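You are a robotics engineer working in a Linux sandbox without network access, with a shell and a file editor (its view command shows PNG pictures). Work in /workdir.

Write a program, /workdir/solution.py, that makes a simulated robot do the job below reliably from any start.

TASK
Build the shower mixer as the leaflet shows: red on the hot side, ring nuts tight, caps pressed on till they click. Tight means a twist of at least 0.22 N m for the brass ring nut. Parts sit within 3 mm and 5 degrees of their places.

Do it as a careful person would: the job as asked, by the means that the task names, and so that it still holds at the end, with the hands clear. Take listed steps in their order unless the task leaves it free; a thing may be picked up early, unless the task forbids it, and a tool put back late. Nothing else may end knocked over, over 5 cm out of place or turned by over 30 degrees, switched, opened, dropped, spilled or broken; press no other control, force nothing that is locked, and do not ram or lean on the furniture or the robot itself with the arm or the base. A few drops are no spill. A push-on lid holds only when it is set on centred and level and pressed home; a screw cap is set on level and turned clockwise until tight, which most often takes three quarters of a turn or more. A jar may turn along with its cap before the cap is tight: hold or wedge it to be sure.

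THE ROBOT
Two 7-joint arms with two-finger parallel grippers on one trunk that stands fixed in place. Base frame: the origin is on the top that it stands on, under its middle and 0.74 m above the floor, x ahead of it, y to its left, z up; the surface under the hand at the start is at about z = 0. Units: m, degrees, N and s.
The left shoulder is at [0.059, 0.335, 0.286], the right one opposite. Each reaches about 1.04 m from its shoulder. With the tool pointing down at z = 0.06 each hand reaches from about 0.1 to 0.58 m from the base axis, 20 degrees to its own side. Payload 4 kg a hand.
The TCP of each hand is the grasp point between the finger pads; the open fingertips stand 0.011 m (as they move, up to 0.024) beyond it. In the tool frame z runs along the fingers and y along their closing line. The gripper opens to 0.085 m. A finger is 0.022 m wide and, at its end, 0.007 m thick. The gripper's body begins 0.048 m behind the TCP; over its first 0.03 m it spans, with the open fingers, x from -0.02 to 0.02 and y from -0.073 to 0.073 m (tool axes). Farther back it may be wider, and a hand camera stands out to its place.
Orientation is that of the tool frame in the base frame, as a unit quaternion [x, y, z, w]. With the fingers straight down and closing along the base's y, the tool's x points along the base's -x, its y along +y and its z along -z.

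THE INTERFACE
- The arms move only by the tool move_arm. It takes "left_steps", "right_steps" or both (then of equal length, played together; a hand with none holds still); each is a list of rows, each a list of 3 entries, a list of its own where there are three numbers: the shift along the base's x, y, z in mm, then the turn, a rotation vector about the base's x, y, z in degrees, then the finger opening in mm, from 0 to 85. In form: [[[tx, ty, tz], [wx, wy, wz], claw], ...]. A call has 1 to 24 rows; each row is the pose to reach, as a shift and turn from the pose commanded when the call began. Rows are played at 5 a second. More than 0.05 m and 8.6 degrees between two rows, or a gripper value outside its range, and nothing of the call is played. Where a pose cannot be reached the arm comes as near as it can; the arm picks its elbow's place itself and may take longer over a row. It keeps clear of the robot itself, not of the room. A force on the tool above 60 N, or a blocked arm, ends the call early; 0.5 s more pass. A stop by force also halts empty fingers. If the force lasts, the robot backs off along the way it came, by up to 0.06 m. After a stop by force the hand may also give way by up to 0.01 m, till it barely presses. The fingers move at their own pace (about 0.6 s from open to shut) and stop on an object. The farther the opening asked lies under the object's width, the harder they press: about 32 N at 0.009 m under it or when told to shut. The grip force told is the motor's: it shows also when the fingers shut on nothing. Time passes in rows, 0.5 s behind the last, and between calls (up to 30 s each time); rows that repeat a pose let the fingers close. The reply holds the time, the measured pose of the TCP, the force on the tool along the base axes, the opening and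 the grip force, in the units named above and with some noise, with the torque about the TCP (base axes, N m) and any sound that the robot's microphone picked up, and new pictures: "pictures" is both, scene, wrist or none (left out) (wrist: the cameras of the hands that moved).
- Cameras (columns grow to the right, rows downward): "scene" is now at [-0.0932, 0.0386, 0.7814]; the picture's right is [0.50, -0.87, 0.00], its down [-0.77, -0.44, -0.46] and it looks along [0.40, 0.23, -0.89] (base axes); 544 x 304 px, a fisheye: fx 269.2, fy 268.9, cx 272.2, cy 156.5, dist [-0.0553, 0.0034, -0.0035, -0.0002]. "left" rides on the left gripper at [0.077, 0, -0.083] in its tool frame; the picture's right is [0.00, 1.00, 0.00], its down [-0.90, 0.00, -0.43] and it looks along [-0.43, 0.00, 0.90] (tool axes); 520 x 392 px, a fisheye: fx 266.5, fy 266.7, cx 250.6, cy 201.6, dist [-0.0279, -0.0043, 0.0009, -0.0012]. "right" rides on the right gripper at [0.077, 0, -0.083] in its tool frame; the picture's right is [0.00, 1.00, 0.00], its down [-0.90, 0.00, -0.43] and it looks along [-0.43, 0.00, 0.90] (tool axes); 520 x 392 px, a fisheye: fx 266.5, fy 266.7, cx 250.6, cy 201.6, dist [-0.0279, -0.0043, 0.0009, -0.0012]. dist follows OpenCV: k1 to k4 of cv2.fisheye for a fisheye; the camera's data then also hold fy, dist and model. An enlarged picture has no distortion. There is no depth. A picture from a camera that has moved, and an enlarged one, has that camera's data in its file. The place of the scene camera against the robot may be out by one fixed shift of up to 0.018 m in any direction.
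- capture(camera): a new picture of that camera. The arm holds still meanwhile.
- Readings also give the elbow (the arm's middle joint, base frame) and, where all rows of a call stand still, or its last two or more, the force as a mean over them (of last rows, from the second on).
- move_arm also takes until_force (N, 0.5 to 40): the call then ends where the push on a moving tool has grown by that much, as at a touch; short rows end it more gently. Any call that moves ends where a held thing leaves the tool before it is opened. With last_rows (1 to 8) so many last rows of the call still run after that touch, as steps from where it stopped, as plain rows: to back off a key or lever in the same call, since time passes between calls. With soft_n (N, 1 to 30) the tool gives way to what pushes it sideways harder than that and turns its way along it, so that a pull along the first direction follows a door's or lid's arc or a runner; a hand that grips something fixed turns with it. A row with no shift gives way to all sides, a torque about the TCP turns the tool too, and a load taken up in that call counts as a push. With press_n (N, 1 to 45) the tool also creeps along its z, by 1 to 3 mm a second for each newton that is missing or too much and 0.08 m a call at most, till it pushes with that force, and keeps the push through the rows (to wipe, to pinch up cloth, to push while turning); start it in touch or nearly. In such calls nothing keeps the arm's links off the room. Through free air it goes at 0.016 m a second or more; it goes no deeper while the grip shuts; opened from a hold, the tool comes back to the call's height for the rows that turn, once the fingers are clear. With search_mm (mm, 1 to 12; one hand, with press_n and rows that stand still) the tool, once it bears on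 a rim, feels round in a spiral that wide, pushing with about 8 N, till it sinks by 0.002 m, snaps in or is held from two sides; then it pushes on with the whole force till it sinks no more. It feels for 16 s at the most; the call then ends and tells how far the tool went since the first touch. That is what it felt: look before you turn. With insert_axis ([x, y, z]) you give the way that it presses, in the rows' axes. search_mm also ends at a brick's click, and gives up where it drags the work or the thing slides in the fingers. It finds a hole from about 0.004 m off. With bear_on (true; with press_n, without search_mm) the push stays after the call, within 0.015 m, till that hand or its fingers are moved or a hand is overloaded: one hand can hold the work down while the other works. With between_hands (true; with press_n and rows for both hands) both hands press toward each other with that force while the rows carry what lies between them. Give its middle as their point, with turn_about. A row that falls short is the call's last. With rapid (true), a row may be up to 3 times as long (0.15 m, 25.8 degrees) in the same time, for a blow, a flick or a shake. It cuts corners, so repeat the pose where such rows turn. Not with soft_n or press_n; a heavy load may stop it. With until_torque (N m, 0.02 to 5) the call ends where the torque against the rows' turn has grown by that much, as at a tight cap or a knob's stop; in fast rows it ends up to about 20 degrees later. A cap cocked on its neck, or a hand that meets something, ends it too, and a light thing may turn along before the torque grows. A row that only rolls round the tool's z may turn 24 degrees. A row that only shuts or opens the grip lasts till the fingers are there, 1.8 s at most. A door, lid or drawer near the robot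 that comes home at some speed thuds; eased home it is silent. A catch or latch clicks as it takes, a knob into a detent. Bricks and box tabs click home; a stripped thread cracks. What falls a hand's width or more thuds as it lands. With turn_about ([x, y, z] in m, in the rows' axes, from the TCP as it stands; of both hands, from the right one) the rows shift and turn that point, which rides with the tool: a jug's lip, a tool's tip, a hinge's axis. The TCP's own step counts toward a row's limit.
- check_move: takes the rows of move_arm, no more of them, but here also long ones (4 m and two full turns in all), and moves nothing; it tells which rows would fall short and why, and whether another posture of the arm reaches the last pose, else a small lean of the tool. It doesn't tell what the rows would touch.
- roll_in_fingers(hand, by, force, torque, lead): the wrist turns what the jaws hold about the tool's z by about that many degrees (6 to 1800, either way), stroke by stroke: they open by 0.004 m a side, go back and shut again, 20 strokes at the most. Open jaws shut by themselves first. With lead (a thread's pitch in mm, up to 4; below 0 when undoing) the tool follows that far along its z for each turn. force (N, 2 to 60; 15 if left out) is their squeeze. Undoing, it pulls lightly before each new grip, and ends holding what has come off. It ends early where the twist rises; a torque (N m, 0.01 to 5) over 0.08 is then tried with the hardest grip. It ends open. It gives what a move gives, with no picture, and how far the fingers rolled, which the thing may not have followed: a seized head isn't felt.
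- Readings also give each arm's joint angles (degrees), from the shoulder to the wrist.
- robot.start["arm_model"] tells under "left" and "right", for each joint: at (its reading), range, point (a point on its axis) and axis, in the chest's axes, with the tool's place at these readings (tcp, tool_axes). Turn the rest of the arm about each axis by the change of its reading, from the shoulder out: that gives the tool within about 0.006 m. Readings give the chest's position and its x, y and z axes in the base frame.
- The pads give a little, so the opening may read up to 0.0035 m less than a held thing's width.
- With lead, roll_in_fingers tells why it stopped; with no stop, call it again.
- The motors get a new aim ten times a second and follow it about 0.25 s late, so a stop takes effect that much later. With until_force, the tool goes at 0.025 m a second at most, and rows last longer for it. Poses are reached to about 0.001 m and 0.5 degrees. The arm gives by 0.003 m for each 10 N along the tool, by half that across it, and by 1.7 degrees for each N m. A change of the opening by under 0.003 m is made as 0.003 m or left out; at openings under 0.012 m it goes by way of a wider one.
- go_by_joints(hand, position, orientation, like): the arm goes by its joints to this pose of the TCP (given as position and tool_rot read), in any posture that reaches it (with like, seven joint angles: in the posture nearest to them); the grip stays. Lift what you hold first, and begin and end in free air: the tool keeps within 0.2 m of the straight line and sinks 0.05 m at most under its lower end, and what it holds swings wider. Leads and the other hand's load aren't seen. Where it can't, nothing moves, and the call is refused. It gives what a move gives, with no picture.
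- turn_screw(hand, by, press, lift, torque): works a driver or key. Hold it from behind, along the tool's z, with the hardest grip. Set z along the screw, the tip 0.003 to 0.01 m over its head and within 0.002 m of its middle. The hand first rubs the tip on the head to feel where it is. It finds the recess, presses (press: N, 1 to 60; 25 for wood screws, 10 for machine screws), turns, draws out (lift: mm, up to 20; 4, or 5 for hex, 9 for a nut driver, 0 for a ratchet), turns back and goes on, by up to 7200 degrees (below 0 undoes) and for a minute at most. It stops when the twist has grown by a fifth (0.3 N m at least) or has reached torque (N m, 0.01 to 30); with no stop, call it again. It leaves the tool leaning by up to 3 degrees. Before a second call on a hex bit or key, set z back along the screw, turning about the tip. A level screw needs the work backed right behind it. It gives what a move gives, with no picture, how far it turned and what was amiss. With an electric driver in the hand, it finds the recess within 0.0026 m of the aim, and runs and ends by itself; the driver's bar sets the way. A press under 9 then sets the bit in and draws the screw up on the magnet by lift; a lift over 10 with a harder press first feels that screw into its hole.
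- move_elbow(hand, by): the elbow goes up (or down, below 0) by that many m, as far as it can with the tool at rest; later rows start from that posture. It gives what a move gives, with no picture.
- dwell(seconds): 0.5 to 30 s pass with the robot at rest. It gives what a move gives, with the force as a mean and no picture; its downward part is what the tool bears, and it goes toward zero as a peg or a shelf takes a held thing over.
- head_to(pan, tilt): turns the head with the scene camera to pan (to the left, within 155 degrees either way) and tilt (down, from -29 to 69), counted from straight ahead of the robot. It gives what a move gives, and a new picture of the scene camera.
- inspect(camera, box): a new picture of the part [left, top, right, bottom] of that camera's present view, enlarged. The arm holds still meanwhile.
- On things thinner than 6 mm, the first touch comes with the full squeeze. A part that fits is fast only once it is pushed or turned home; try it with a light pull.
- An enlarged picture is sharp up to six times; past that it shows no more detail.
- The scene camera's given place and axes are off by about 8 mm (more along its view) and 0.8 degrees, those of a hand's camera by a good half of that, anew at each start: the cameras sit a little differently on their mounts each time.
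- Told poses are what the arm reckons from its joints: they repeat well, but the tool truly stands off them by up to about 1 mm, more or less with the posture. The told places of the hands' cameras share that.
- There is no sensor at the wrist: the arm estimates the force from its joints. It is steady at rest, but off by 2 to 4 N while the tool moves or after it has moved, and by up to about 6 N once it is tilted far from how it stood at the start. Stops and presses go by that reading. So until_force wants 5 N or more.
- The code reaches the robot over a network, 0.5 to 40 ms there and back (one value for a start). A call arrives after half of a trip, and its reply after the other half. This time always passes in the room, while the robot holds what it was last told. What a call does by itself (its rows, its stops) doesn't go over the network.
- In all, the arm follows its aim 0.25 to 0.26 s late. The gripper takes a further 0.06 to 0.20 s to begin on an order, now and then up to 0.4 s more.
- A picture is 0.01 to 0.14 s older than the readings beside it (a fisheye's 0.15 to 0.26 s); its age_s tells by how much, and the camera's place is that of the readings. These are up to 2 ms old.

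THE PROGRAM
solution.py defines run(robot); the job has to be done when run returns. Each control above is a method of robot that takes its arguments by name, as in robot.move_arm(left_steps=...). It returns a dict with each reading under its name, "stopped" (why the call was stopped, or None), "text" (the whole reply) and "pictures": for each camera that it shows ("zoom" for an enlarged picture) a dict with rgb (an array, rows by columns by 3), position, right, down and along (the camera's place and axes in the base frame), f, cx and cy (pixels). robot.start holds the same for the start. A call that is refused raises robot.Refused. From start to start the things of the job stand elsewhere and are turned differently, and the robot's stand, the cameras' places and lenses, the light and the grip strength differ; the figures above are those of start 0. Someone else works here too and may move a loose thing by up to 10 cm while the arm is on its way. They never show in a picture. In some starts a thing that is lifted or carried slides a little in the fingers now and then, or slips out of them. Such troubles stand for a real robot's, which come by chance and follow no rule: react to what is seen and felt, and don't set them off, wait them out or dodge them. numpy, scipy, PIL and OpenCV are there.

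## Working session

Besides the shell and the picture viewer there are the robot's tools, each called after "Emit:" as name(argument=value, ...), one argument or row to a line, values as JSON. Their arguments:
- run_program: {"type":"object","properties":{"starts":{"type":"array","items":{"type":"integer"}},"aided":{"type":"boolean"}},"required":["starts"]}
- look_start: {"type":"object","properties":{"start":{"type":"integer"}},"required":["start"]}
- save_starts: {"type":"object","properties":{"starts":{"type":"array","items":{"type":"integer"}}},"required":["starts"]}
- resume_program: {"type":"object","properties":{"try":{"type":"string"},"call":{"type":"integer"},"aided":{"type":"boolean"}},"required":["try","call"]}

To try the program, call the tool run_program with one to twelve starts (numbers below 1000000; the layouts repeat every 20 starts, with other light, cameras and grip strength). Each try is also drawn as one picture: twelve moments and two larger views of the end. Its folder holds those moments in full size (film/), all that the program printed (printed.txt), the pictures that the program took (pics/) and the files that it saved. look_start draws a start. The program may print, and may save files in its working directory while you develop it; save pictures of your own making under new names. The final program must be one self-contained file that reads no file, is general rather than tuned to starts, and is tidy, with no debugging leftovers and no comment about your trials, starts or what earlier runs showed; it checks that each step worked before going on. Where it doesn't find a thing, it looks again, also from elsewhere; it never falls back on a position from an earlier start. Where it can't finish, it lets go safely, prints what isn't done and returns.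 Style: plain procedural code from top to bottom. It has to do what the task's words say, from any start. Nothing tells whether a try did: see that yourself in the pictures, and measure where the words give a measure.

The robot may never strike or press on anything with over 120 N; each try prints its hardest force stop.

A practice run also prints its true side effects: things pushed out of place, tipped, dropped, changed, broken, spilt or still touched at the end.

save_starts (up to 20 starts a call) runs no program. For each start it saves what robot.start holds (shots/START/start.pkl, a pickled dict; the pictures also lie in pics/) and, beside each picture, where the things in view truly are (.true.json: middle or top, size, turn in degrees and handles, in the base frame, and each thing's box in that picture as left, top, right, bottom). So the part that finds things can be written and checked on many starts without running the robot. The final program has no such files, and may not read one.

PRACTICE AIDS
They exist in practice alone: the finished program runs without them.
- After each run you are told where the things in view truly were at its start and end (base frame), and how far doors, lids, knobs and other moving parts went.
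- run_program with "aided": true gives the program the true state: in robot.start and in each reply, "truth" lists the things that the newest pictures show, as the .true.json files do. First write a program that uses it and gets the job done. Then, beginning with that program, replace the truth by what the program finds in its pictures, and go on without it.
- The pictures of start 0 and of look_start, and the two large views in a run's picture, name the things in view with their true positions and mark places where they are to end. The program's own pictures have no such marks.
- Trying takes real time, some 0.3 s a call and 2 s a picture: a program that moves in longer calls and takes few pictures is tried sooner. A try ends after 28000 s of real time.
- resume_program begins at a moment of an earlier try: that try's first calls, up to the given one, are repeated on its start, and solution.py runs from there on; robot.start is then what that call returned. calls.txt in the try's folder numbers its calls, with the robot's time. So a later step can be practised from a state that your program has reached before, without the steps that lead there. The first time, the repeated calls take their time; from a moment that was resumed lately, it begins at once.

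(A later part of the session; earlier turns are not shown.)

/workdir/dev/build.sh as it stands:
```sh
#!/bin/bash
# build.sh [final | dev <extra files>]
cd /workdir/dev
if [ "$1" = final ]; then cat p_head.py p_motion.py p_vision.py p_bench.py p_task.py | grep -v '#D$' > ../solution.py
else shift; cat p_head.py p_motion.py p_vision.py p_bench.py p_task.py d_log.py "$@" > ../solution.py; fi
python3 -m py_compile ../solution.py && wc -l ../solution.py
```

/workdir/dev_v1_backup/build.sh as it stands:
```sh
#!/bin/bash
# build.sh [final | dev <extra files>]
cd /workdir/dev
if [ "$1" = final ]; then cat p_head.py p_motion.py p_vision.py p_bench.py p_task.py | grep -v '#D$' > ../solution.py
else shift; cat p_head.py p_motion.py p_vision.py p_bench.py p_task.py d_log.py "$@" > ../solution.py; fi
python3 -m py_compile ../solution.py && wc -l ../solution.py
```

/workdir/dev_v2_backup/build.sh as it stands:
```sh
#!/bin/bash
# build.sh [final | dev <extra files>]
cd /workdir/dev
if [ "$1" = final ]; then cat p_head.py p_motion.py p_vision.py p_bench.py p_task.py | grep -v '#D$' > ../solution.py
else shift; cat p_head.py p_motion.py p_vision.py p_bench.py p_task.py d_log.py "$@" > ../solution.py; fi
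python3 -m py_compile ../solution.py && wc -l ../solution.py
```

```bash
cd /workdir && cat dev/p_task.py; cat dev/d_log.py; cat dev/rec.sh dev/ed.py
```

```text
# ---------------------------------------------------------------- fetching a part

def mixer():
    """All that stands of the mixer, as things that hide others."""
    return [("body", state["body"]), *state["built"]]


def seat_of(shape, socket):
    return socket_at(socket, HANDLING[shape][3]), state["body"][1]


def sight_part(hand, part, span):
    """Takes a close look at a part and renews its pose. Tells whether it is there and lies the way it was thought to."""
    shape, before = part["shape"], part["pose"]
    view = take_view(hand, middle_of(shape, before), radius_of(shape) + span + 0.008)
    slack = (0.002, 0.002, 0.0007, 0, 0, 2 * (shape == "plate"))
    pose, score = locate(view, shape, before, span, slack, among=mixer())
    fallen = tilt_of(before[1]) > 0.01
    if fallen:
        pose, score = fit_fallen(view, shape, pose, 16)
    elif shape in ONE_WAY_UP and locate(view, shape, upended(shape, before), span, slack, among=mixer())[1] > score:
        note("upside down")  #D
        return False
    mark(view, shape, pose, score)  #D
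    note("sight", shape, pose[0] * 1000, (pose[0] - before[0]) * 1000, tilt_of(pose[1]), score)  #D
    if score < (0.4 if fallen else 0.5) or (shape in COLOURS and colour_of(view, shape, pose) != part["colour"]):
        return False
    part["pose"] = pose
    return np.linalg.norm(turn_between(before[1], pose[1])) < 15


def close_on(hand, position, axes, width):
    """Feels its way down to the pose and grips. Tells whether a thing of this width is in the fingers."""
    line(hand, position, axes, step=0.005, until_force=7)
    if np.linalg.norm(reading(hand, "position") - position) < 0.002:
        set_opening(hand, max(width - 0.012, 0))
        if abs(reading(hand, "width") - width + 0.001) < 0.003:
            return True
        set_opening(hand, width + 0.01)
    return False


def pick(hand, part, heading, lean):
    """Grips a part, looking again on the way down. Gives the part's pose in the tool's axes, or None."""
    shape = part["shape"]
    width, lowest = HANDLING[shape][:2]
    turn = heading - yaw_of(part["pose"][1])
    above = 0.05 if tilt_of(part["pose"][1]) > 30 else height_of(shape) - lowest + 0.01

    def aim(height):
        position, axes, _ = grip_pose(shape, part["pose"], turn, lean)
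        return position + height * UP, axes

    state["opening"][hand] = width + 0.01
    if travel(hand, *aim(CRUISE - aim(0)[0][2])) and sight_part(hand, part, 0.012):
        line(hand, *aim(above))
        if sight_part(hand, part, 0.004) and close_on(hand, *aim(0), width):
            position, axes = tool_pose(hand)
            return (part["pose"][0] - position) @ axes * [1, 0, 1], axes.T @ part["pose"][1]
    state["failed"].append((hand, part["pose"][0], heading))
    return None


def holding(hand):
    return reading(hand, "grasp_force") > 5 and reading(hand, "width") > state["opening"][hand] + 0.003


def held_pose(hand, grip):
    position, axes = tool_pose(hand)
    return position + axes @ grip[0], axes @ grip[1]


def tool_for(grip, pose):
    """The tool's pose that gives the held part this pose."""
    axes = pose[1] @ grip[1].T
    return pose[0] - axes @ grip[0], axes


def sight_held(hand, view, shape, grip):
    """Measures how a part sits in the fingers; it may have slid or swivelled there."""
    position, axes = tool_pose(hand)
    foot, part_axes = held_pose(hand, grip)
    slack = (0.002, 0.001, 0.002, 1, 4, 1.0 * (shape == "plate"))
    pose, score = locate(view, shape, (foot, part_axes), 0.004, slack, axes)
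    if score < 0.62:
        contact = position + tip_reach(HANDLING[shape][0]) * axes[:, 2]
        tries = []
        for slide in (-0.004, 0, 0.004, 0.008, 0.012):
            for swivel in (-20, -10, 0, 10, 20):
                turn = Rotation.from_rotvec(swivel * axes[:, 1], degrees=True).as_matrix()
                guess = (contact + turn @ (foot - contact) + slide * axes[:, 2], turn @ part_axes)
                tries.append(search(view, shape, guess, axes.T[:2], 0.012))
        tries = [refine(view, shape, guess, slack, axes) for guess, _ in sorted(tries, key=lambda fit: -fit[1])[:4]]
        pose, score = best_of(tries + [(pose, score)])
    mark(view, shape, pose, score)  #D
    note("held", shape, ((pose[0] - position) @ axes - grip[0]) * 1000, turn_between(part_axes, pose[1]) @ axes, score)  #D
    return ((pose[0] - position) @ axes, axes.T @ pose[1]) if score > 0.4 else grip


def let_go(hand):
    set_opening(hand, min(reading(hand, "width") + 0.012, 0.085))
    rise(hand, 0.17)


def touch_down(hand):
    """Lowers what the hand holds until it bears on something."""
    if holding(hand):
        line(hand, np.r_[reading(hand, "position")[:2], 0.012], step=0.004, until_force=7)


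def put_back(hand, part, grip, heading, lean):
    """Stands the held part where it came from."""
    position, axes = tool_for(grip, (part["pose"][0], turned(yaw_of(attitude(heading, lean) @ grip[1]))))
    if travel(hand, np.r_[position[:2], CRUISE], axes):
        line(hand, position + 0.025 * UP, axes)
    touch_down(hand)
    let_go(hand)


def set_down(hand, shape, grip, lean):
    """Brings the held part to bear on the bare bench with the tool at this lean. Tells whether it got there."""
    rise(hand)
    for position, axes in plan_release(hand, shape, grip, lean):
        if holding(hand) and travel(hand, np.r_[position[:2], CRUISE], axes):
            line(hand, position + 0.03 * UP, axes)
            line(hand, position - 0.004 * UP, axes, step=0.004, until_force=7)
            if reading(hand, "position")[2] < position[2] + 0.008:
                return True
    return False


def forget(part):
    state["loose"] = [other for other in state["loose"] if other is not part]


def look_round(point):
    scan(look_down(point, 0.17), np.r_[point[:2], 0], 0.16)


def known_parts(shape, colour):
    return [part for part in state["loose"] if (part["shape"], part["colour"]) == (shape, colour)]


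def stand_up(shape, colour):
    """Looks for a part that has fallen over or lies badly, and turns it until it stands on the bare bench."""
    places = [middle_of(shape, part["pose"]) for part in known_parts(shape, colour)]
    part = find_fallen(shape, colour, places + changed_places())
    for _ in range(8):
        if part is None:
            return
        middle = middle_of(shape, part["pose"])
        state["loose"] = [other for other in state["loose"] if np.hypot(*(other["pose"][0] - middle)[:2]) > 0.012]
        cost, hand, lean, heading, release = plan_turn(part)
        if cost > 400:
            return
        grip = pick(hand, part, heading, lean)
        if not grip:
            continue
        lifted_from = tool_pose(hand)
        if set_down(hand, shape, grip, release):
            state["failed"] = []
        else:
            state["failed"].append((hand, part["pose"][0], heading))
            travel(hand, np.r_[lifted_from[0][:2], CRUISE], lifted_from[1])
            touch_down(hand)
        pose = held_pose(hand, grip)
        let_go(hand)
        if tilt_of(pose[1]) < 55:
            look_round(pose[0])
            return
        part = find_fallen(shape, colour, [middle_of(shape, pose)])


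def find_parts(shape, colour):
    """The loose parts of this kind that stand ready. If none is known, looks again, also for one that has fallen."""
    def ready():
        return [part for part in known_parts(shape, colour) if len(failures_at(part["pose"][0])) < 3]

    for heading in (0, 70, -70):
        if not ready():
            survey(heading)
        if not ready():
            stand_up(shape, colour)
    return ready()


# ---------------------------------------------------------------- putting a part on

def offer(hand, shape, socket, grip, heading, lean):
    """Sights the held part and its place in one picture, then lowers it. Gives its grip once it rests there, or None."""
    rest, home = HANDLING[shape][2:]
    base = "socket" if "cartridge" in shape else "short cartridge" if socket == MIDDLE else "long cartridge"
    base_pose = (socket_at(socket, SOCKET_TOP if base == "socket" else HANDLING[base][3]), LEVEL)
    top = base_pose[0][2] + height_of("long cartridge" if shape == "plate" else base)
    others = [thing for thing in mixer() if np.linalg.norm(thing[1][0] - base_pose[0]) > 0.003]
    upright = turned(heading + yaw_of(attitude(0, lean) @ grip[1]))
    aside = np.zeros(3) if base == "socket" else [-0.065, 0, 0] if shape == "plate" else turned(heading) @ [-0.03, 0, 0]
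    if shape == "plate":
        upright = turned(yaw_of(state["body"][1]) + 180 * round((yaw_of(upright) - yaw_of(state["body"][1])) / 180))
    position, axes = tool_for(grip, (np.r_[base_pose[0][:2], top + 0.025] + aside, upright))
    rise(hand)
    if not (holding(hand) and travel(hand, np.r_[position[:2], CRUISE], axes)):
        state["failed"] += [(hand, base_pose[0], heading)] * int(holding(hand))
        return None
    for attempt in range(4):
        line(hand, *tool_for(grip, (np.r_[base_pose[0][:2], top + 0.016] + aside, upright)))
        if not holding(hand):
            return None
        view = take_view(hand, np.r_[base_pose[0][:2], top + 0.01] + np.divide(aside, 2), radius_of(shape) + 0.022)
        grip = sight_held(hand, view, shape, grip)
        if shape == "plate":
            view = take_view(hand, base_pose[0] + 0.05 * UP, 0.04)
        found, score = locate(view, base, base_pose, 0.004, (0.001, 0.001, 0.0002, 0, 0, 0), among=others + [(shape, held_pose(hand, grip))])
        mark(view, base, found, score)  #D
        note("target", (found[0] - base_pose[0]) * 1000, score)  #D
        spot = (found if score > 0.45 else base_pose)[0][:2]
        state["body"][0][:2] += 0.3 * (spot - socket_at(socket, 0)[:2])
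        line(hand, *tool_for(grip, (np.r_[spot, top + 0.007], upright)))
        depth = rest + 0.002 if "cap" in shape else rest - 0.003
        line(hand, *tool_for(grip, (np.r_[spot, depth], upright)), step=0.004, until_force=7)
        note("foot", held_pose(hand, grip)[0] * 1000)  #D
        if holding(hand) and held_pose(hand, grip)[0][2] > rest + 0.0028:
            play(hand, [tool_pose(hand)] * 10, press_n=10, search_mm=3, insert_axis=[0, 0, -1])
            note("foot", held_pose(hand, grip)[0] * 1000)  #D
        if not holding(hand):
            return None
        if held_pose(hand, grip)[0][2] < rest + 0.0028:
            return grip
        rise(hand, reading(hand, "position")[2] + top + 0.016 - held_pose(hand, grip)[0][2])
    state["failed"].append((hand, base_pose[0], heading))
    return None


def push_cartridge(hand, shape, grip):
    """Pushes a held cartridge past its seal, as hard as it needs, until it stands on the socket's floor."""
    before = np.inf
    for force in (22, 24, 30, 34, 40, 45, 45):
        play(hand, [tool_pose(hand)] * 12, press_n=force, insert_axis=[0, 0, -1])
        to_go = held_pose(hand, grip)[0][2] - HANDLING[shape][3]
        note("foot", held_pose(hand, grip)[0] * 1000)  #D
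        if to_go < 0.0007 or before - 0.0003 < to_go < 0.004:
            return True
        before = to_go
    return False


def push_cap(hand, forces):
    """Presses down harder and harder until a click is heard."""
    clicks = state["clicks"]
    for force in forces:
        if state["clicks"] == clicks:
            play(hand, [tool_pose(hand)] * 8, press_n=force, insert_axis=[0, 0, -1])


def press_cap(part):
    """Presses a cap that rests on its stem with the tips of the shut fingers."""
    shape = part["shape"]
    _, hand, _, heading, _ = plan_grip(part, part["pose"], [0])
    axes = attitude(heading)
    state["opening"][hand] = 0.05
    if not (travel(hand, np.r_[part["pose"][0][:2], CRUISE], axes) and sight_part(hand, part, 0.004)):
        return
    set_opening(hand, 0.0)
    line(hand, part["pose"][0] + (height_of(shape) + tip_reach(0) + 0.004) * UP, axes)
    push_cap(hand, (15, 26, 34, 40, 45, 45))
    rise(hand)
    set_opening(hand, 0.05)


def tighten(hand):
    """Screws the held nut down until the twist has risen to the torque wanted."""
    for _ in range(4):
        reply = call("roll_in_fingers", hand=hand, by=1200, lead=NUT_PITCH, torque=NUT_TORQUE, force=20)
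        if "torque asked" in reply["text"]:
            return True
    return False


def on_mixer(hand, shape, socket):
    """The pose of such a part on this socket, if the hand's camera sees one there from any of three sides."""
    rest, home = HANDLING[shape][2:]
    guesses = [(socket_at(socket, height), state["body"][1]) for height in np.arange(home, rest + 0.001, 0.004)]
    for heading in (None, 30, -30):
        if heading is not None:
            travel(hand, socket_at(socket, CRUISE), attitude(heading))
        view = take_view(hand, socket_at(socket, home + height_of(shape) / 2), radius_of(shape) + 0.015)
        pose, score = best_of(locate(view, shape, guess, 0.004, (0.002, 0.002, 0.003, 1, 1, 1), among=mixer()) for guess in guesses)
        mark(view, shape, pose, score)  #D
        note("check", (pose[0] - socket_at(socket, home)) * 1000, turn_between(state["body"][1], pose[1]), score)  #D
        if score > 0.5 and np.hypot(*(pose[0] - socket_at(socket, 0))[:2]) < 0.004:
            return pose
    return None


def fetch_and_fit(shape, colour, socket):
    """Brings a loose part to its socket and makes it fast. Tells whether it is fast, or None if it never set out."""
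    seat = seat_of(shape, socket)
    plans = [(plan_grip(part, seat), part) for part in find_parts(shape, colour)]
    if not plans:
        raise CannotFinish(f"no {shape} is to be found")
    (cost, hand, lean, heading, place_heading), part = min(plans, key=lambda plan: plan[0][0])
    grip = pick(hand, part, heading, lean) if np.isfinite(cost) else None
    forget(part)
    state["clicks"] = 0
    resting = grip and offer(hand, shape, socket, grip, place_heading, lean)
    if grip and not resting and not holding(hand):
        let_go(hand)
        survey(0)
        travel(hand, np.r_[seat[0][:2], CRUISE], attitude(place_heading, lean))
        return False
    if not resting:
        if grip:
            put_back(hand, part, grip, heading, lean)
        look_round(part["pose"][0])
        return None
    if "cap" in shape:
        push_cap(hand, (14, 24))
        return state["clicks"] > 0
    return make_fast(hand, shape, resting) if shape != "nut" or lean == 0 else False


def make_fast(hand, shape, grip):
    return tighten(hand) if shape == "nut" else "cartridge" not in shape or push_cartridge(hand, shape, grip)


def refit(part, socket):
    """Makes a part fast that rests on its socket."""
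    shape = part["shape"]
    if "cap" in shape:
        press_cap(part)
        return state["clicks"] > 0
    _, hand, lean, heading, _ = plan_grip(part, seat_of(shape, socket), [0] if shape == "nut" else LEANS)
    grip = pick(hand, part, heading, lean)
    return grip is not None and make_fast(hand, shape, grip)


def install(shape, colour, socket):
    """Puts a part on, makes it fast and checks by sight that it is home."""
    rest, home = HANDLING[shape][2:]
    pose = None
    for _ in range(10):
        if pose is None:
            fast = fetch_and_fit(shape, colour, socket)
        else:
            fast = refit({"shape": shape, "colour": colour, "pose": (pose[0], state["body"][1])}, socket)
        if fast is not None:
            let_go(working_hand())
            pose = on_mixer(working_hand(), shape, socket)
            if pose is not None and (fast or rest == home) and pose[0][2] < home + 0.0028:
                state["built"].append((shape, seat_of(shape, socket)))
                return
    raise CannotFinish(f"the {shape} does not go home")


def begin(robot):
    state.update(robot=robot, start=robot.start, now=robot.start, parked=set(), aim={}, clicks=0,
                 body=(np.array([0.25, 0.16, SOCKET_TOP]), turned(90)), trays={}, loose=[], built=[], failed=[],
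                 mount={hand: np.zeros(6) for hand in SHOULDER}, grey={hand: np.ones(3) for hand in SHOULDER},
                 opening={hand: 0.085 for hand in SHOULDER})


def build():
    for _, shape, colour, socket in LEAFLET[len(state["built"]):]:
        checkpoint(f"s{len(state['built'])}")  #D
        install(shape, colour, socket)


def run(robot):
    begin(robot)
    try:
        find_body()
        for hand in ("right", "left"):
            if not (calibrate(hand) or calibrate(hand)):
                raise CannotFinish(f"the {hand} camera's views of the body do not agree")
        state["overviews"] = survey(0)
        build()
    except (CannotFinish, robot.Refused) as trouble:
        print(f"Stopping: {trouble}.")
    for hand in SHOULDER:
        if holding(hand):
            touch_down(hand)
            let_go(hand)
        park(hand)
    undone = [step[0] for step in LEAFLET[len(state["built"]):]]
    print("Not done: " + ", ".join(undone) if undone else "The mixer is built.")


# ---- development only
import pickle, time, traceback
np.set_printoptions(precision=4, suppress=True, linewidth=200)
LOGF = open('log.txt', 'w'); VIEWS = []; NCALL = [0]
def fmt(a):
    if isinstance(a, (float, np.floating)): return f"{a:.4g}"
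    if isinstance(a, np.ndarray): return '[' + ' '.join(f"{v:.4g}" if abs(v) > 5e-5 else '0' for v in a.ravel()) + ']'
    if isinstance(a, (list, tuple)): return '(' + ', '.join(fmt(v) for v in a) + ')'
    return str(a)
def note(*a):
    LOGF.write('# ' + ' '.join(fmt(v) for v in a) + '\n'); LOGF.flush()
_call = call
def call(control, **k):
    try:
        r = _call(control, **k)
    except Exception as e:
        note('REFUSED', control, e); raise
    NCALL[0] += 1
    h = k.get('hand') or k.get('camera') or ('left' if 'left_steps' in k else 'right')
    if control not in ('inspect', 'dwell') and h + '_position' in r:
        p, a = tool_pose(h); c = Rotation.from_matrix(a).as_euler('ZYX', degrees=True)
        o = {n: v for n, v in k.items() if 'steps' not in n and n not in ('hand', 'position', 'orientation', 'like')}
        extra = [l for l in r['text'].split('\n') if l.strip() and not l.startswith(('left_', 'right_', 'clock', 'chest', 'head pan', 'left joints allow', 'right joints allow'))]
        extra = [l.replace('the force on the tool changed by as much as was asked', 'TOUCH').split('; the commanded pose')[0] for l in extra if not l.startswith('stops so far')]
        LOGF.write(f"{NCALL[0]} {control[:4]} {h[0]} t{r['clock']} p{(p*1000).round(1).tolist()} hd{c[0]:.1f} ln{-c[1]:.1f} rl{c[2]%360-180:.1f} F{r[h+'_force']} T{r[h+'_ft_torque']} w{r[h+'_width']*1000:.1f} g{r[h+'_grasp_force']} j{[round(v) for v in r[h+'_joint angles']]} e{r[h+'_elbow'][2]:.2f} {o or ''} {'>> ' + ' | '.join(extra) if extra else ''}\n".replace(', ', ' '))
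        LOGF.flush()
    return r
_take_view = take_view
def take_view(hand, point, radius):
    v = _take_view(hand, point, radius)
    VIEWS.append(dict(n=NCALL[0], hand=hand, pic={k: x for k, x in v['picture'].items() if k != 'rgb'}, png=cv2.imencode('.png', v['rgb'])[1], tool=v['tool'], opening=v['opening'], point=np.array(point), radius=radius, mount=state['mount'][hand].copy(), grey=state['grey'][hand].copy(), fits=[], built=list(state['built'])))
    v['log'] = VIEWS[-1]
    LOGF.write(f"{NCALL[0]} view {len(VIEWS)-1}\n")
    return v
def mark(view, shape, pose, score):
    view['log']['fits'].append((shape, pose, score))
CK = {}
def checkpoint(tag):
    CK[tag] = pickle.dumps(dict({k: v for k, v in state.items() if k not in ('robot', 'now', 'masks', 'start')}, ncall=NCALL[0], clock=state['now']['clock'],
        start={k: (v if k != 'pictures' else {h: dict(p, rgb=p['rgb'].shape) for h, p in v.items()}) for k, v in state['start'].items() if k not in ('truth', 'arm_model')}))
    note('CHECKPOINT', tag, NCALL[0])
def restore(robot, blob):
    s = pickle.loads(blob); NCALL[0] = s.pop('ncall')
    for p in s['start']['pictures'].values(): p['rgb'] = np.zeros(p['rgb'], np.uint8)
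    state.update(s); state['aim'] = {}; state['robot'] = robot; state['now'] = robot.start
_run = run
def run(robot):
    t = time.process_time()
    try:
        (globals().get('experiment') or _run)(robot)
    except Exception:
        note(traceback.format_exc()); print(traceback.format_exc()[-600:])
    finally:
        note('cpu', time.process_time() - t)
        pickle.dump(dict(views=VIEWS, ck=CK), open('log.pkl', 'wb'))
#!/bin/bash
# rec.sh RUN : the recovery lines of a log
sed -n '/DROP/,$p' /workdir/runs/$1/log.txt | awk '/^# (DROP|FOUND|turn|release|upside|REFUSED|Traceback)/{print; on=($2!="DROP")} /^# (plan)/{on=0} /^# CHECKPOINT/{print $2,$3} on&&(/^# sight/||/>>/||/ move .* g(2[0-9]|3[0-9])\.[0-9] /&&!/g.*g/){print}' | sed -E 's/ F\[[^]]*\] T\[[^]]*\]//; s/ j\[[^]]*\] e[0-9.]+//; s/stopped in row//; s/\{.until_force.: 7\}//' | cut -c1-${2:-170}
def sub(f, a, b, n=1):
    s=open(f).read(); assert s.count(a)>=1, (f,a)
    if n==1: assert s.count(a)==1, (f,a,s.count(a))
    open(f,'w').write(s.replace(a,b))
def cut(f, a, b):
    s=open(f).read(); i=s.index(a); j=s.index(b,i); open(f,'w').write(s[:i]+s[j:]); return s[i:j]
V,B,T,M,H=('/workdir/dev/p_%s.py'%n for n in ('vision','bench','task','motion','head'))
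```

```bash
cd /workdir && dev/build.sh dev e16.py
```

```text
1511 ../solution.py
```

Emit:
run_program(
  starts=[2,6,13],
  aided=true,
)

```text
start 2: the program ran to its end; ended at 2363 s after 978 calls; force stops 0; side effects: none; picture: runs/031_start2/film.png
truly, at the start (base frame, m): red mixer cartridge middle [0.35, 0.38, 0.044], turned -90.0 degrees; white mixer cartridge middle [0.405, 0.355, 0.033], turned 18.0 degrees; blue mixer cartridge middle [0.35, 0.44, 0.044], turned -90.0 degrees; chrome cover plate middle [0.35, -0.149, 0.015], turned -87.0 degrees; chrome sleeve middle [0.275, -0.082, 0.011], turned -87.0 degrees; black fluted handle middle [0.207, -0.08, 0.015], turned -87.0 degrees; chrome sleeve middle [0.278, -0.152, 0.011], turned -87.0 degrees; black fluted handle middle [0.211, -0.16, 0.015], turned -87.0 degrees; brass ring nut middle [0.278, 0.447, 0.011], turned -90.0 degrees; brass ring nut middle [0.278, 0.38, 0.011], turned -90.0 degrees; brass ring nut middle [0.278, 0.312, 0.011], turned -90.0 degrees; red index cap middle [0.212, 0.345, 0.011], turned -90.0 degrees; blue index cap middle [0.212, 0.415, 0.011], turned -90.0 degrees; chrome diverter cap middle [0.244, -0.234, 0.016], turned -87.0 degrees; teal beach shorts middle [0.534, 0.54, 0.034], its own corners (two of the hem, then the upper outer ends) [[0.488, 0.551, 0.001], [0.497, 0.422, 0.001], [0.602, 0.422, 0.006], [0.627, 0.571, 0.002]], the middle of its top edge [0.554, 0.465, 0.001], 18% lying open; shower mixer leaflet middle [0.553, 0.14, 0.133], turned -89.0 degrees
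truly, at the end (base frame, m): white mixer cartridge middle [0.311, 0.12, 0.069], turned 175.0 degrees; chrome cover plate middle [0.311, 0.12, 0.066], turned -90.0 degrees; black fluted handle middle [0.311, 0.195, 0.097], turned -73.0 degrees; chrome sleeve middle [0.31, 0.044, 0.078], turned 92.0 degrees; black fluted handle middle [0.31, 0.045, 0.097], turned -116.0 degrees; red index cap middle [0.311, 0.195, 0.115], turned -48.0 degrees; blue index cap middle [0.31, 0.044, 0.115], turned -118.0 degrees; chrome diverter cap middle [0.311, 0.12, 0.099], turned -123.0 degrees; teal beach shorts middle [0.534, 0.54, 0.034], its own corners (two of the hem, then the upper outer ends) [[0.488, 0.551, 0.001], [0.497, 0.422, 0.001], [0.602, 0.422, 0.006], [0.627, 0.571, 0.002]], the middle of its top edge [0.554, 0.465, 0.001], 18% lying open; cartridge tray middle [0.281, 0.377, 0.006], turned -90.0 degrees
drops at [0, 5, 10, 13]
The mixer is built.

start 6: the program ran to its end; ended at 1183 s after 506 calls; force stops 0; side effects: none; picture: runs/031_start6/film.png
truly, at the start (base frame, m): red mixer cartridge middle [0.35, 0.48, 0.044], turned -90.0 degrees; white mixer cartridge middle [0.408, 0.384, 0.033], turned -105.0 degrees; blue mixer cartridge middle [0.35, 0.54, 0.044], turned -90.0 degrees; chrome cover plate middle [0.353, -0.061, 0.015], turned -84.0 degrees; chrome sleeve middle [0.286, 0.024, 0.011], turned 112.0 degrees; black fluted handle middle [0.207, 0.0, 0.015], turned -84.0 degrees; chrome sleeve middle [0.281, -0.068, 0.011], turned -84.0 degrees; black fluted handle middle [0.214, -0.079, 0.015], turned -84.0 degrees; brass ring nut middle [0.278, 0.547, 0.011], turned -90.0 degrees; brass ring nut middle [0.278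, 0.48, 0.011], turned -90.0 degrees; brass ring nut middle [0.278, 0.412, 0.011], turned -90.0 degrees; red index cap middle [0.212, 0.445, 0.011], turned -90.0 degrees; blue index cap middle [0.212, 0.515, 0.011], turned -90.0 degrees; chrome diverter cap middle [0.251, -0.151, 0.016], turned -84.0 degrees; shower mixer leaflet middle [0.547, 0.232, 0.133], turned -88.0 degrees; teal beach shorts middle [0.534, 0.64, 0.034], its own corners (two of the hem, then the upper outer ends) [[0.489, 0.651, 0.001], [0.497, 0.522, 0.001], [0.602, 0.522, 0.006], [0.627, 0.671, 0.002]], the middle of its top edge [0.554, 0.565, 0.001], 18% lying open
truly, at the end (base frame, m): 
drops at [0, 5, 10, 13]
Stopping: no nut is to be found.
Not done: cold ring nut, cover plate, hot sleeve, cold sleeve, hot handle, cold handle, red index cap, blue index cap, diverter cap

start 13: the program ran to its end; ended at 790 s after 319 calls; force stops 0; side effects: none; picture: runs/031_start13/film.png
truly, at the start (base frame, m): red mixer cartridge middle [0.404, 0.401, 0.04], turned 133.0 degrees; white mixer cartridge middle [0.284, 0.306, 0.037], turned -41.0 degrees; blue mixer cartridge middle [0.35, 0.44, 0.044], turned -90.0 degrees; chrome cover plate middle [0.36, -0.171, 0.015], turned -93.0 degrees; chrome sleeve middle [0.291, -0.098, 0.011], turned -93.0 degrees; black fluted handle middle [0.223, -0.09, 0.015], turned -93.0 degrees; chrome sleeve middle [0.288, -0.168, 0.011], turned -93.0 degrees; black fluted handle middle [0.22, -0.17, 0.015], turned -93.0 degrees; brass ring nut middle [0.278, 0.447, 0.011], turned -90.0 degrees; brass ring nut middle [0.278, 0.38, 0.011], turned -90.0 degrees; brass ring nut middle [0.396, 0.25, 0.007], turned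 -90.0 degrees; red index cap middle [0.212, 0.345, 0.011], turned -90.0 degrees; blue index cap middle [0.212, 0.415, 0.011], turned -90.0 degrees; chrome diverter cap middle [0.247, -0.247, 0.016], turned -93.0 degrees; teal beach shorts middle [0.534, 0.54, 0.034], its own corners (two of the hem, then the upper outer ends) [[0.488, 0.551, 0.001], [0.497, 0.422, 0.001], [0.602, 0.422, 0.006], [0.627, 0.571, 0.002]], the middle of its top edge [0.554, 0.465, 0.001], 18% lying open; shower mixer leaflet middle [0.552, 0.138, 0.133], turned -91.0 degrees
truly, at the end (base frame, m): red mixer cartridge middle [0.363, 0.268, 0.014], turned -60.0 degrees; white mixer cartridge middle [0.256, 0.352, 0.014], turned 57.0 degrees; blue mixer cartridge middle [0.35, 0.44, 0.044], turned -90.0 degrees; chrome cover plate middle [0.36, -0.171, 0.015], turned -93.0 degrees; chrome sleeve middle [0.291, -0.098, 0.011], turned -93.0 degrees; black fluted handle middle [0.223, -0.09, 0.015], turned -93.0 degrees; chrome sleeve middle [0.288, -0.168, 0.011], turned -93.0 degrees; black fluted handle middle [0.22, -0.17, 0.015], turned -93.0 degrees; brass ring nut middle [0.278, 0.447, 0.011], turned -90.0 degrees; brass ring nut middle [0.278, 0.38, 0.011], turned -90.0 degrees; brass ring nut middle [0.396, 0.253, 0.007], turned -90.0 degrees; red index cap middle [0.212, 0.345, 0.011], turned -90.0 degrees; blue index cap middle [0.212, 0.415, 0.011], turned -90.0 degrees; chrome diverter cap middle [0.247, -0.247, 0.016], turned -93.0 degrees; teal beach shorts middle [0.534, 0.54, 0.034], its own corners (two of the hem, then the upper outer ends) [[0.488, 0.551, 0.001], [0.497, 0.422, 0.001], [0.602, 0.422, 0.006], [0.627, 0.571, 0.002]], the middle of its top edge [0.554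, 0.465, 0.001], 18% lying open; cartridge tray middle [0.28, 0.38, 0.006], turned -90.0 degrees
drops at [0, 5, 10, 13]
Stopping: no long cartridge is to be found.
Not done: red cartridge, white cartridge, blue cartridge, hot ring nut, middle ring nut, cold ring nut, cover plate, hot sleeve, cold sleeve, hot handle, cold handle, red index cap, blue index cap, diverter cap
```

```bash
cd /workdir && for s in 2 6 13; do echo "== $s"; dev/rec.sh 031_start$s 150 | grep -v "^s[0-9]" | grep -v " move " | head -40; done
```

```text
== 2
# DROP long cartridge [0.2862 0.293 0.1903]
# FOUND long cartridge [326 264.1 14.4] 88 TRUE (([325 264 14], 87))
# turn long cartridge [0.2884 0.2498 0.01286] 87.84 ((190.7, left, 70, 365.9, 60), (204.9, right, 70, 28.42, 60), (205.9, left, 80, 365.9, 70))
# sight long cartridge [288.3 250 11.84] [-0.08099 0.1938 -1.016] 88.07 0.6199
# sight long cartridge [287.9 249.9 11.94] [-0.4018 -0.1153 0.09461] 87.75 0.6959
# turn long cartridge [0.2879 0.2499 0.01194] 87.75 ((208.2, right, 70, 28.25, 60), (223.8, right, 80, 28.25, 70), (239.4, right, -70, 208.3, 20))
# sight long cartridge [287.6 249.7 12.47] [-0.335 -0.1698 0.5397] 87.99 0.605
# sight long cartridge [287.3 249.6 12.2] [-0.2322 -0.05228 -0.2744] 87.77 0.6781
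# turn long cartridge [0.2873 0.2496 0.0122] 87.77 ((128.7, left, 70, 35.71, 60), (139.6, left, 80, 35.71, 70), (153.1, right, 70, 35.71, 60))
# sight long cartridge [291.8 249.6 15.68] [4.484 -0.002197 3.481] 98.78 0.5303
# sight long cartridge [291.6 249.8 14.83] [-0.1676 0.1099 -0.8494] 98.39 0.6682
# release ((9.067, [0.2007 0.07464 0.04881], 90), (9.195, [0.1822 0.07554 0.04881], 105))
CHECKPOINT s1
CHECKPOINT s2
CHECKPOINT s3
CHECKPOINT s4
CHECKPOINT s5
# DROP nut [0.2629 0.2519 0.1902]
# upside down
# upside down
# upside down
# FOUND nut [228.1 350.2 9.1] 178 TRUE (([310 195 55], 0), ([228 351 11], 180), ([310 120 55], 0))
# turn nut [0.2283 0.3503 0.0161] 178.2 ((190.8, left, 150, 37.58, 60), (202, left, -130, 217.6, -30), (203.7, left, 160, 52.58, 60))
# sight nut [229.1 349.7 18.45] [0.8233 -0.5654 2.341] 177.5 0.5619
# sight nut [229.7 349.1 19.09] [0.5839 -0.5695 0.6455] 178.4 0.4013
# release ((9.582, [0.196 0.1225 0.02765], 75), (10.35, [0.171 0.1225 0.02765], 75))
# FOUND nut [169.6 148.9 26.6] 93 TRUE (([310 195 55], 0), ([160 152 22], 90), ([310 120 55], 0))
# turn nut [0.1681 0.142 0.02692] 92.69 ((11.65, right, 70, 76.22, 50), (18.1, right, 80, 428.7, 50), (35.59, right, 90, 421.2, 50))
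# sight nut [158.8 145.1 23.06] [-9.258 3.103 -3.857] 90.24 0.668
# sight nut [158.5 144.7 22.39] [-0.2913 -0.419 -0.6735] 90.28 0.6805
# release ((4.907, [0.1909 0.1022 0.02174], 345), (4.915, [0.1659 0.1022 0.02174], 345))
CHECKPOINT s6
CHECKPOINT s7
CHECKPOINT s8
CHECKPOINT s9
CHECKPOINT s10
# DROP handle [0.2266 -0.006558 0.1902]
# FOUND handle [134.6 104.7 20.7] 90 TRUE (([311 195 97], 0), ([134 105 22], 90))
# turn handle [0.1238 0.1068 0.02062] 89.84 ((9.97, left, -50, 183.5, -30), (9.997, right, -50, 176, -30), (12.01, left, 70, 3.475, 50))
# sight handle [123.1 108.6 14.31] [-0.6946 1.734 -6.309] 92.46 0.5997
== 6
# DROP long cartridge [0.2955 0.4258 0.19]
# FOUND long cartridge [348 455 16.8] 97 TRUE (([347 455 14], 97))
# turn long cartridge [0.3081 0.4536 0.02144] 96.66 ((105.1, left, 90, 17.15, 0), (107.1, left, 100, 17.15, 10), (113.6, left, -90, 197.1, 0))
# sight long cartridge [307.7 453.3 20.88] [-0.3693 -0.358 -0.5514] 96.96 0.4536
# sight long cartridge [306.9 453.3 19.06] [-0.8604 0.05033 -1.819] 97.58 0.5774
# release ((11.09, [0.225 0.1224 0.03543], 270), (11.27, [0.199 0.1221 0.03543], 300))
# FOUND long cartridge [227.8 122.8 9.5] 97 TRUE (([228 122 9], 98))
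# turn long cartridge [0.2301 0.1627 0.01421] 96.75 ((26.41, left, 60, 259.6, 50), (27.07, right, 60, 259.6, 50), (41.12, left, 70, -77.94, 60))
# sight long cartridge [230.4 162.6 15.88] [0.2742 -0.1327 1.671] 99.23 0.6153
# sight long cartridge [230.1 162.8 15.39] [-0.3577 0.1706 -0.4871] 98.76 0.6832
# release ((8.942, [0.1947 0.1006 0.05081], 75), (8.952, [0.2 0.09988 0.05081], 90))
# REFUSED go_by_joints it found no way there; nothing moved
# REFUSED go_by_joints it found no way there; nothing moved
# REFUSED go_by_joints it found no way there; nothing moved
# REFUSED go_by_joints it found no way there; nothing moved
# REFUSED go_by_joints it found no way there; nothing moved
# REFUSED go_by_joints it found no way there; nothing moved
# REFUSED go_by_joints it found no way there; nothing moved
CHECKPOINT s1
CHECKPOINT s2
CHECKPOINT s3
CHECKPOINT s4
CHECKPOINT s5
# DROP nut [0.2648 0.3555 0.1902]
# REFUSED go_by_joints it found no way there; nothing moved
# REFUSED go_by_joints it found no way there; nothing moved
# REFUSED go_by_joints it found no way there; nothing moved
# FOUND nut [122.8 378.7 15] 29 TRUE ()
# turn nut [0.1194 0.3785 0.008872] 29.04 ((71.82, left, -10, 21.37, 0), (75.39, left, 10, 148.9, 0), (78.83, left, 20, 201.4, 0))
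# sight nut [121.9 380.1 8.873] [2.439 1.551 0.001175] 32.67 0.4933
# sight nut [125.1 382.6 7.976] [3.277 2.527 -0.8964] 39.25 0.1016
# turn nut [0.1219 0.3801 0.008873] 32.67 ((109.9, left, -10, 345.2, 0), (114.4, left, 10, 165.2, 0), (126, left, 20, 172.7, 0))
# REFUSED go_by_joints it found no way there; nothing moved
# turn nut [0.1219 0.3801 0.008873] 32.67 ((133.9, left, -10, 45.17, 0), (138.7, left, 10, 225.2, 0), (141.8, left, 20, 225.2, 0))
# sight nut [120.9 382.1 2.4] [-0.9901 2.021 -6.473] 32.7 0.4617
# sight nut [119.4 378.4 1.653] [-1.455 -3.672 -0.7464] 33.61 0.146
# turn nut [0.1209 0.3821 0.0024] 32.7 ((188.3, left, -10, 349.8, 0), (188.6, left, 10, 184.8, 0), (195.5, left, 20, 184.8, 0))
# REFUSED go_by_joints it found no way there; nothing moved
# turn nut [0.1209 0.3821 0.0024] 32.7 ((203.6, left, -10, 49.84, 0), (207.4, left, 10, 229.8, 0), (226.8, left, 20, 229.8, 0))
# sight nut [121 381.7 1.936] [0.1772 -0.3885 -0.4634] 32.27 0.4731
== 13
# DROP long cartridge [0.3151 0.3035 0.1903]
# FOUND long cartridge [362.8 268.2 15.7] 87 TRUE (([363 268 14], 86))
# turn long cartridge [0.3269 0.25 0.01367] 87.16 ((256, right, 100, 379.2, 10), (257.6, right, -100, 199.2, -10), (259.7, left, -70, 221.7, 20))
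# sight long cartridge [326.1 249.4 13.33] [-0.8016 -0.587 -0.3374] 87.11 0.5323
# sight long cartridge [325.9 249.3 13.19] [-0.201 -0.1085 -0.1442] 87.2 0.5652
# turn long cartridge [0.3259 0.2493 0.01319] 87.2 ((254.4, left, -80, 228.7, 10), (257.8, left, -70, 228.7, 20), (264.4, left, 110, 48.73, 20))
# sight long cartridge [326.6 249.3 13.24] [0.6621 -0.05009 0.05742] 86.18 0.5799
# sight long cartridge [327 249 13.29] [0.4278 -0.2414 0.04299] 86.54 0.6031
# turn long cartridge [0.327 0.249 0.01329] 86.54 ((278.5, right, -80, 235.9, 10), (281.7, right, 100, 55.9, 10), (283.7, right, -100, 235.9, -10))
# sight long cartridge [326.1 248.9 13.51] [-0.8815 -0.1296 0.2207] 86.17 0.5579
# sight long cartridge [326 248.7 13.81] [-0.1314 -0.226 0.2996] 86.45 0.5929
# turn long cartridge [0.326 0.2487 0.01381] 86.45 ((313.3, left, -70, 228.7, 20), (316.2, left, -80, 228.7, 10), (337.9, right, 100, 26.2, 10))
# sight long cartridge [327 249.7 11.54] [0.9566 1.027 -2.266] 84.43 0.5371
# sight long cartridge [327 248.8 14.51] [0.08893 -0.9178 2.973] 87.26 0.6433
# turn long cartridge [0.327 0.2488 0.01451] 87.26 ((322.8, right, 100, 379.2, 10), (324.4, right, -100, 199.2, -10), (326.6, right, -80, 229.2, 10))
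# sight long cartridge [326 249.5 12.85] [-1.074 0.6995 -1.664] 87.05 0.5337
# sight long cartridge [325.9 249.4 13.18] [-0.02438 -0.096 0.3264] 87.29 0.5713
# turn long cartridge [0.3259 0.2494 0.01318] 87.29 ((360.6, left, -80, 228.7, 10), (361.2, right, -80, 228.7, 10), (365.9, left, -70, 228.7, 20))
# sight long cartridge [326.7 249.7 13.5] [0.738 0.2972 0.3294] 86.2 0.5826
# sight long cartridge [326.8 249.2 13.43] [0.09783 -0.4765 -0.0727] 86.59 0.6057
# turn long cartridge [0.3268 0.2492 0.01343] 86.59 ((372.9, right, -80, 228.7, 10), (396.4, right, 130, 48.71, 40), (425.8, left, -70, 228.7, 20))
# sight long cartridge [326 249.1 13.76] [-0.7368 -0.1052 0.3296] 86.11 0.5494
# sight long cartridge [326.1 249 13.85] [0.01461 -0.07828 0.08964] 86.45 0.5884
# turn long cartridge [0.3261 0.249 0.01385] 86.45 ((422.4, left, -70, 228.7, 20), (424.5, right, 100, 26.25, 10), (425.3, left, -80, 228.7, 10))
# FOUND long cartridge [362.9 268.5 15.2] 87 TRUE (([363 268 14], 86))
# turn long cartridge [0.327 0.2503 0.01322] 87.16 ((419.6, left, -70, 221.8, 20), (430.2, left, -20, 206.8, -20), (433.6, left, 80, 379.3, 70))
# FOUND long cartridge [362.9 268.4 15.3] 87 TRUE (([363 268 14], 86))
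# turn long cartridge [0.3271 0.2501 0.0134] 87.35 ((263.4, left, -80, 222.1, 10), (267.1, left, -70, 214.6, 20), (269.3, left, -90, 222.1, 0))
# sight long cartridge [326.7 249.3 14.18] [-0.4059 -0.7606 0.7766] 86.56 0.5842
# sight long cartridge [327.2 248.7 13.38] [0.4862 -0.6775 -0.7971] 86.62 0.6186
# turn long cartridge [0.3272 0.2487 0.01338] 86.62 ((302.1, left, 80, 372.2, 70), (318.8, left, -70, 214.7, 20), (327.2, left, -80, 192.2, 10))
# sight long cartridge [326.6 249.9 12.81] [-0.5781 1.261 -0.5653] 86.93 0.6275
# sight long cartridge [326.1 249.6 12.33] [-0.5052 -0.3726 -0.483] 86.86 0.6919
# turn long cartridge [0.3261 0.2496 0.01233] 86.86 ((335.5, left, 80, 364.8, 70), (352.7, right, 100, 364.8, 10), (354.3, right, -100, 184.8, -10))
# sight long cartridge [326.3 250 12.59] [0.1826 0.4888 0.2627] 86.91 0.6225
# sight long cartridge [326.4 249.3 12.01] [0.09772 -0.698 -0.5809] 86.78 0.6947
# turn long cartridge [0.3264 0.2493 0.01201] 86.78 ((353.7, right, 100, 364.9, 10), (355.2, right, -100, 184.9, -10), (376.3, right, 110, 372.4, 20))
# sight long cartridge [326.3 249.4 13.51] [-0.1038 0.06207 1.493] 87.2 0.508
# sight long cartridge [326.1 249.3 13.08] [-0.1641 -0.1121 -0.4311] 87.11 0.5692
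# turn long cartridge [0.3261 0.2493 0.01308] 87.11 ((323.9, right, -80, 207.5, 10), (325.7, right, 100, 27.5, 10), (327.7, right, -100, 207.5, -10))
```

```bash
cd /workdir && sed -n '/DROP/,$p' runs/031_start13/log.txt | sed -E 's/ T\[[^]]*\]//; s/ j\[[^]]*\] e[0-9.]+//; s/stopped in row//; s/\{.until_force.: 7\}//' | cut -c1-190 | grep -v " view " | sed -n '1,75p' | grep -v "go_b" 
```

```text
# DROP long cartridge [0.3151 0.3035 0.1903]
69 move l t173.2 p[315.0 303.1 190.2] hd-160.3 ln46.9 rl-0.0 F[0.1 -1.3 -0.4] w16.4 g0.1  
# tray small tray [0.2803 0.3788 0.011] 89.62 (0.6599, 0.4024)
# scan br.nut[278, 380, 4]1.34 br.nut[279, 448, 4]1.29 br.nut[395, 250, 0]1.26 re.index [212, 345, 4]1.04 bl.long c[351, 439, 4]1.04 bl.index [213, 416, 4]0.93 pl.plate[361, -171, 11]1.33 pl
# scan br.nut[397, 251, 0]1.27 br.nut[278, 380, 4]1.34 br.nut[279, 448, 4]1.29 re.index [212, 345, 4]1.04 bl.long c[351, 439, 4]1.04 bl.index [213, 416, 4]0.93 pl.plate[361, -171, 11]1.33 pl
# tray large tray [0.2905 -0.1697 0.011] 87.1 (0.5194, 0.6358)
# scan pl.plate[360, -171, 11]1.31 pl.sleeve[289, -168, 4]1.21 pl.handle[224, -90, 4]1.16 pl.sleeve[292, -98, 4]1.16 pl.handle[220, -169, 4]0.99 pl.divert[248, -246, 4]0.99 br.nut[397, 251, 
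80 move l t204.4 p[310.8 194.7 190.2] hd-30.1 ln-0.1 rl-0.0 F[1.4 -0.2 -0.4] w28.3 g0.1  
# check [0.7045 -1.599 0.11] [-0.1285 0.01948 0] 0.1752
# check [4.084 3.544 15.91] [-0.2612 -0.09019 0.000712] 0.2205
# check [3.528 -4.335 0.0761] [-0.06428 -0.1906 0] 0.2268
# tray small tray [0.2804 0.3787 0.011] 89.5 (0.6639, 0.3957)
# scan br.nut[279, 448, 4]1.35 br.nut[278, 380, 4]1.29 br.nut[395, 250, 0]1.24 re.index [212, 345, 4]1.09 bl.long c[351, 439, 4]1.06 bl.index [213, 416, 4]0.98 pl.plate[360, -171, 11]1.31 pl
# scan br.nut[396, 251, 0]1.28 br.nut[279, 448, 4]1.35 br.nut[278, 380, 4]1.29 re.index [212, 345, 4]1.09 bl.long c[351, 439, 4]1.06 bl.index [213, 416, 4]0.98 pl.plate[360, -171, 11]1.31 pl
# tray large tray [0.2907 -0.1695 0.011] 87.12 (0.4683, 0.6561)
# scan pl.plate[361, -171, 11]1.33 pl.sleeve[289, -168, 4]1.25 pl.sleeve[292, -98, 4]1.23 pl.handle[224, -89, 4]1.21 pl.handle[221, -169, 4]1.01 pl.divert[248, -246, 4]0.99 br.nut[396, 251, 
99 move l t241.8 p[301.0 389.3 348.6] hd-0.2 ln-7.9 rl-0.2 F[1.9 -1.3 -0.6] w84.7 g0.0  
103 move l t247.0 p[300.8 120.0 348.6] hd-0.2 ln-7.9 rl-0.0 F[-0.9 0.0 -0.7] w84.7 g0.0  
107 move l t252.0 p[301.3 -170.7 348.7] hd-0.1 ln-7.9 rl-0.0 F[0.9 -0.1 -0.3] w84.7 g0.1  
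# changed ([261 333], [332 257], [242 371], [395 282])
# fallen ([362.8 268.2 15.66], 87.16, 0.5541) ([362.7 268.2 15.61], 87.16, 0.5535)
# FOUND long cartridge [362.8 268.2 15.7] 87 TRUE (([363 268 14], 86))
# turn long cartridge [0.3269 0.25 0.01367] 87.16 ((256, right, 100, 379.2, 10), (257.6, right, -100, 199.2, -10), (259.7, left, -70, 221.7, 20))
# sight long cartridge [326.1 249.4 13.33] [-0.8016 -0.587 -0.3374] 87.11 0.5323
125 move r t303.1 p[357.1 270.1 84.0] hd29.6 ln12.5 rl-16.4 F[0.1 -2.5 1.1] w25.9 g0.1  
# sight long cartridge [325.9 249.3 13.19] [-0.201 -0.1085 -0.1442] 87.2 0.5652
128 move r t307.8 p[356.2 271.5 37.9] hd29.7 ln12.6 rl-16.1 F[-1.1 -3.0 5.8] w26.2 g0.2  
# turn long cartridge [0.3259 0.2493 0.01319] 87.2 ((254.4, left, -80, 228.7, 10), (257.8, left, -70, 228.7, 20), (264.4, left, 110, 48.73, 20))
129 move r t312.0 p[356.6 269.5 186.1] hd29.5 ln12.3 rl-16.4 F[0.3 -3.3 -0.7] w25.9 g0.1  
# sight long cartridge [326.6 249.3 13.24] [0.6621 -0.05009 0.05742] 86.18 0.5799
135 move l t330.7 p[365.4 265.7 81.6] hd-151.6 ln6.0 rl-10.2 F[1.3 -0.5 1.1] w25.9 g0.0  
# sight long cartridge [327 249 13.29] [0.4278 -0.2414 0.04299] 86.54 0.6031
138 move l t335.2 p[364.5 265.7 40.3] hd-151.9 ln6.6 rl-7.3 F[0.1 0.4 1.4] w25.9 g0.1  >>  10 (left hand): TOUCH
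# turn long cartridge [0.327 0.249 0.01329] 86.54 ((278.5, right, -80, 235.9, 10), (281.7, right, 100, 55.9, 10), (283.7, right, -100, 235.9, -10))
139 move l t339.0 p[365.0 265.8 190.4] hd-152.0 ln6.2 rl-7.2 F[0.5 0.3 -0.4] w25.9 g0.1  
# sight long cartridge [326.1 248.9 13.51] [-0.8815 -0.1296 0.2207] 86.17 0.5579
145 move r t360.2 p[365.4 263.2 84.0] hd-149.7 ln5.7 rl-19.2 F[1.1 -2.0 -0.9] w25.9 g0.0  
# sight long cartridge [326 248.7 13.81] [-0.1314 -0.226 0.2996] 86.45 0.5929
148 move r t364.6 p[365.6 263.5 43.0] hd-149.9 ln5.7 rl-19.2 F[2.8 -3.8 -0.2] w25.9 g0.1  >>  11 (right hand): TOUCH
# turn long cartridge [0.326 0.2487 0.01381] 86.45 ((313.3, left, -70, 228.7, 20), (316.2, left, -80, 228.7, 10), (337.9, right, 100, 26.2, 10))
149 move r t368.9 p[365.8 263.2 190.4] hd-149.9 ln5.8 rl-19.1 F[1.2 -2.8 -1.7] w25.9 g0.0  
# sight long cartridge [327 249.7 11.54] [0.9566 1.027 -2.266] 84.43 0.5371
155 move l t390.0 p[367.6 265.9 82.0] hd-148.1 ln13.8 rl-15.3 F[0.8 -0.9 -0.8] w25.9 g0.1  
# sight long cartridge [327 248.8 14.51] [0.08893 -0.9178 2.973] 87.26 0.6433
158 move l t394.4 p[368.2 265.2 43.3] hd-147.4 ln16.1 rl-16.6 F[0.5 -0.6 1.4] w25.9 g0.1  >>  10 (left hand): TOUCH
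# turn long cartridge [0.327 0.2488 0.01451] 87.26 ((322.8, right, 100, 379.2, 10), (324.4, right, -100, 199.2, -10), (326.6, right, -80, 229.2, 10))
159 move l t398.3 p[368.1 265.4 190.7] hd-147.4 ln16.1 rl-16.6 F[1.0 -1.0 -1.8] w25.9 g0.1  
```

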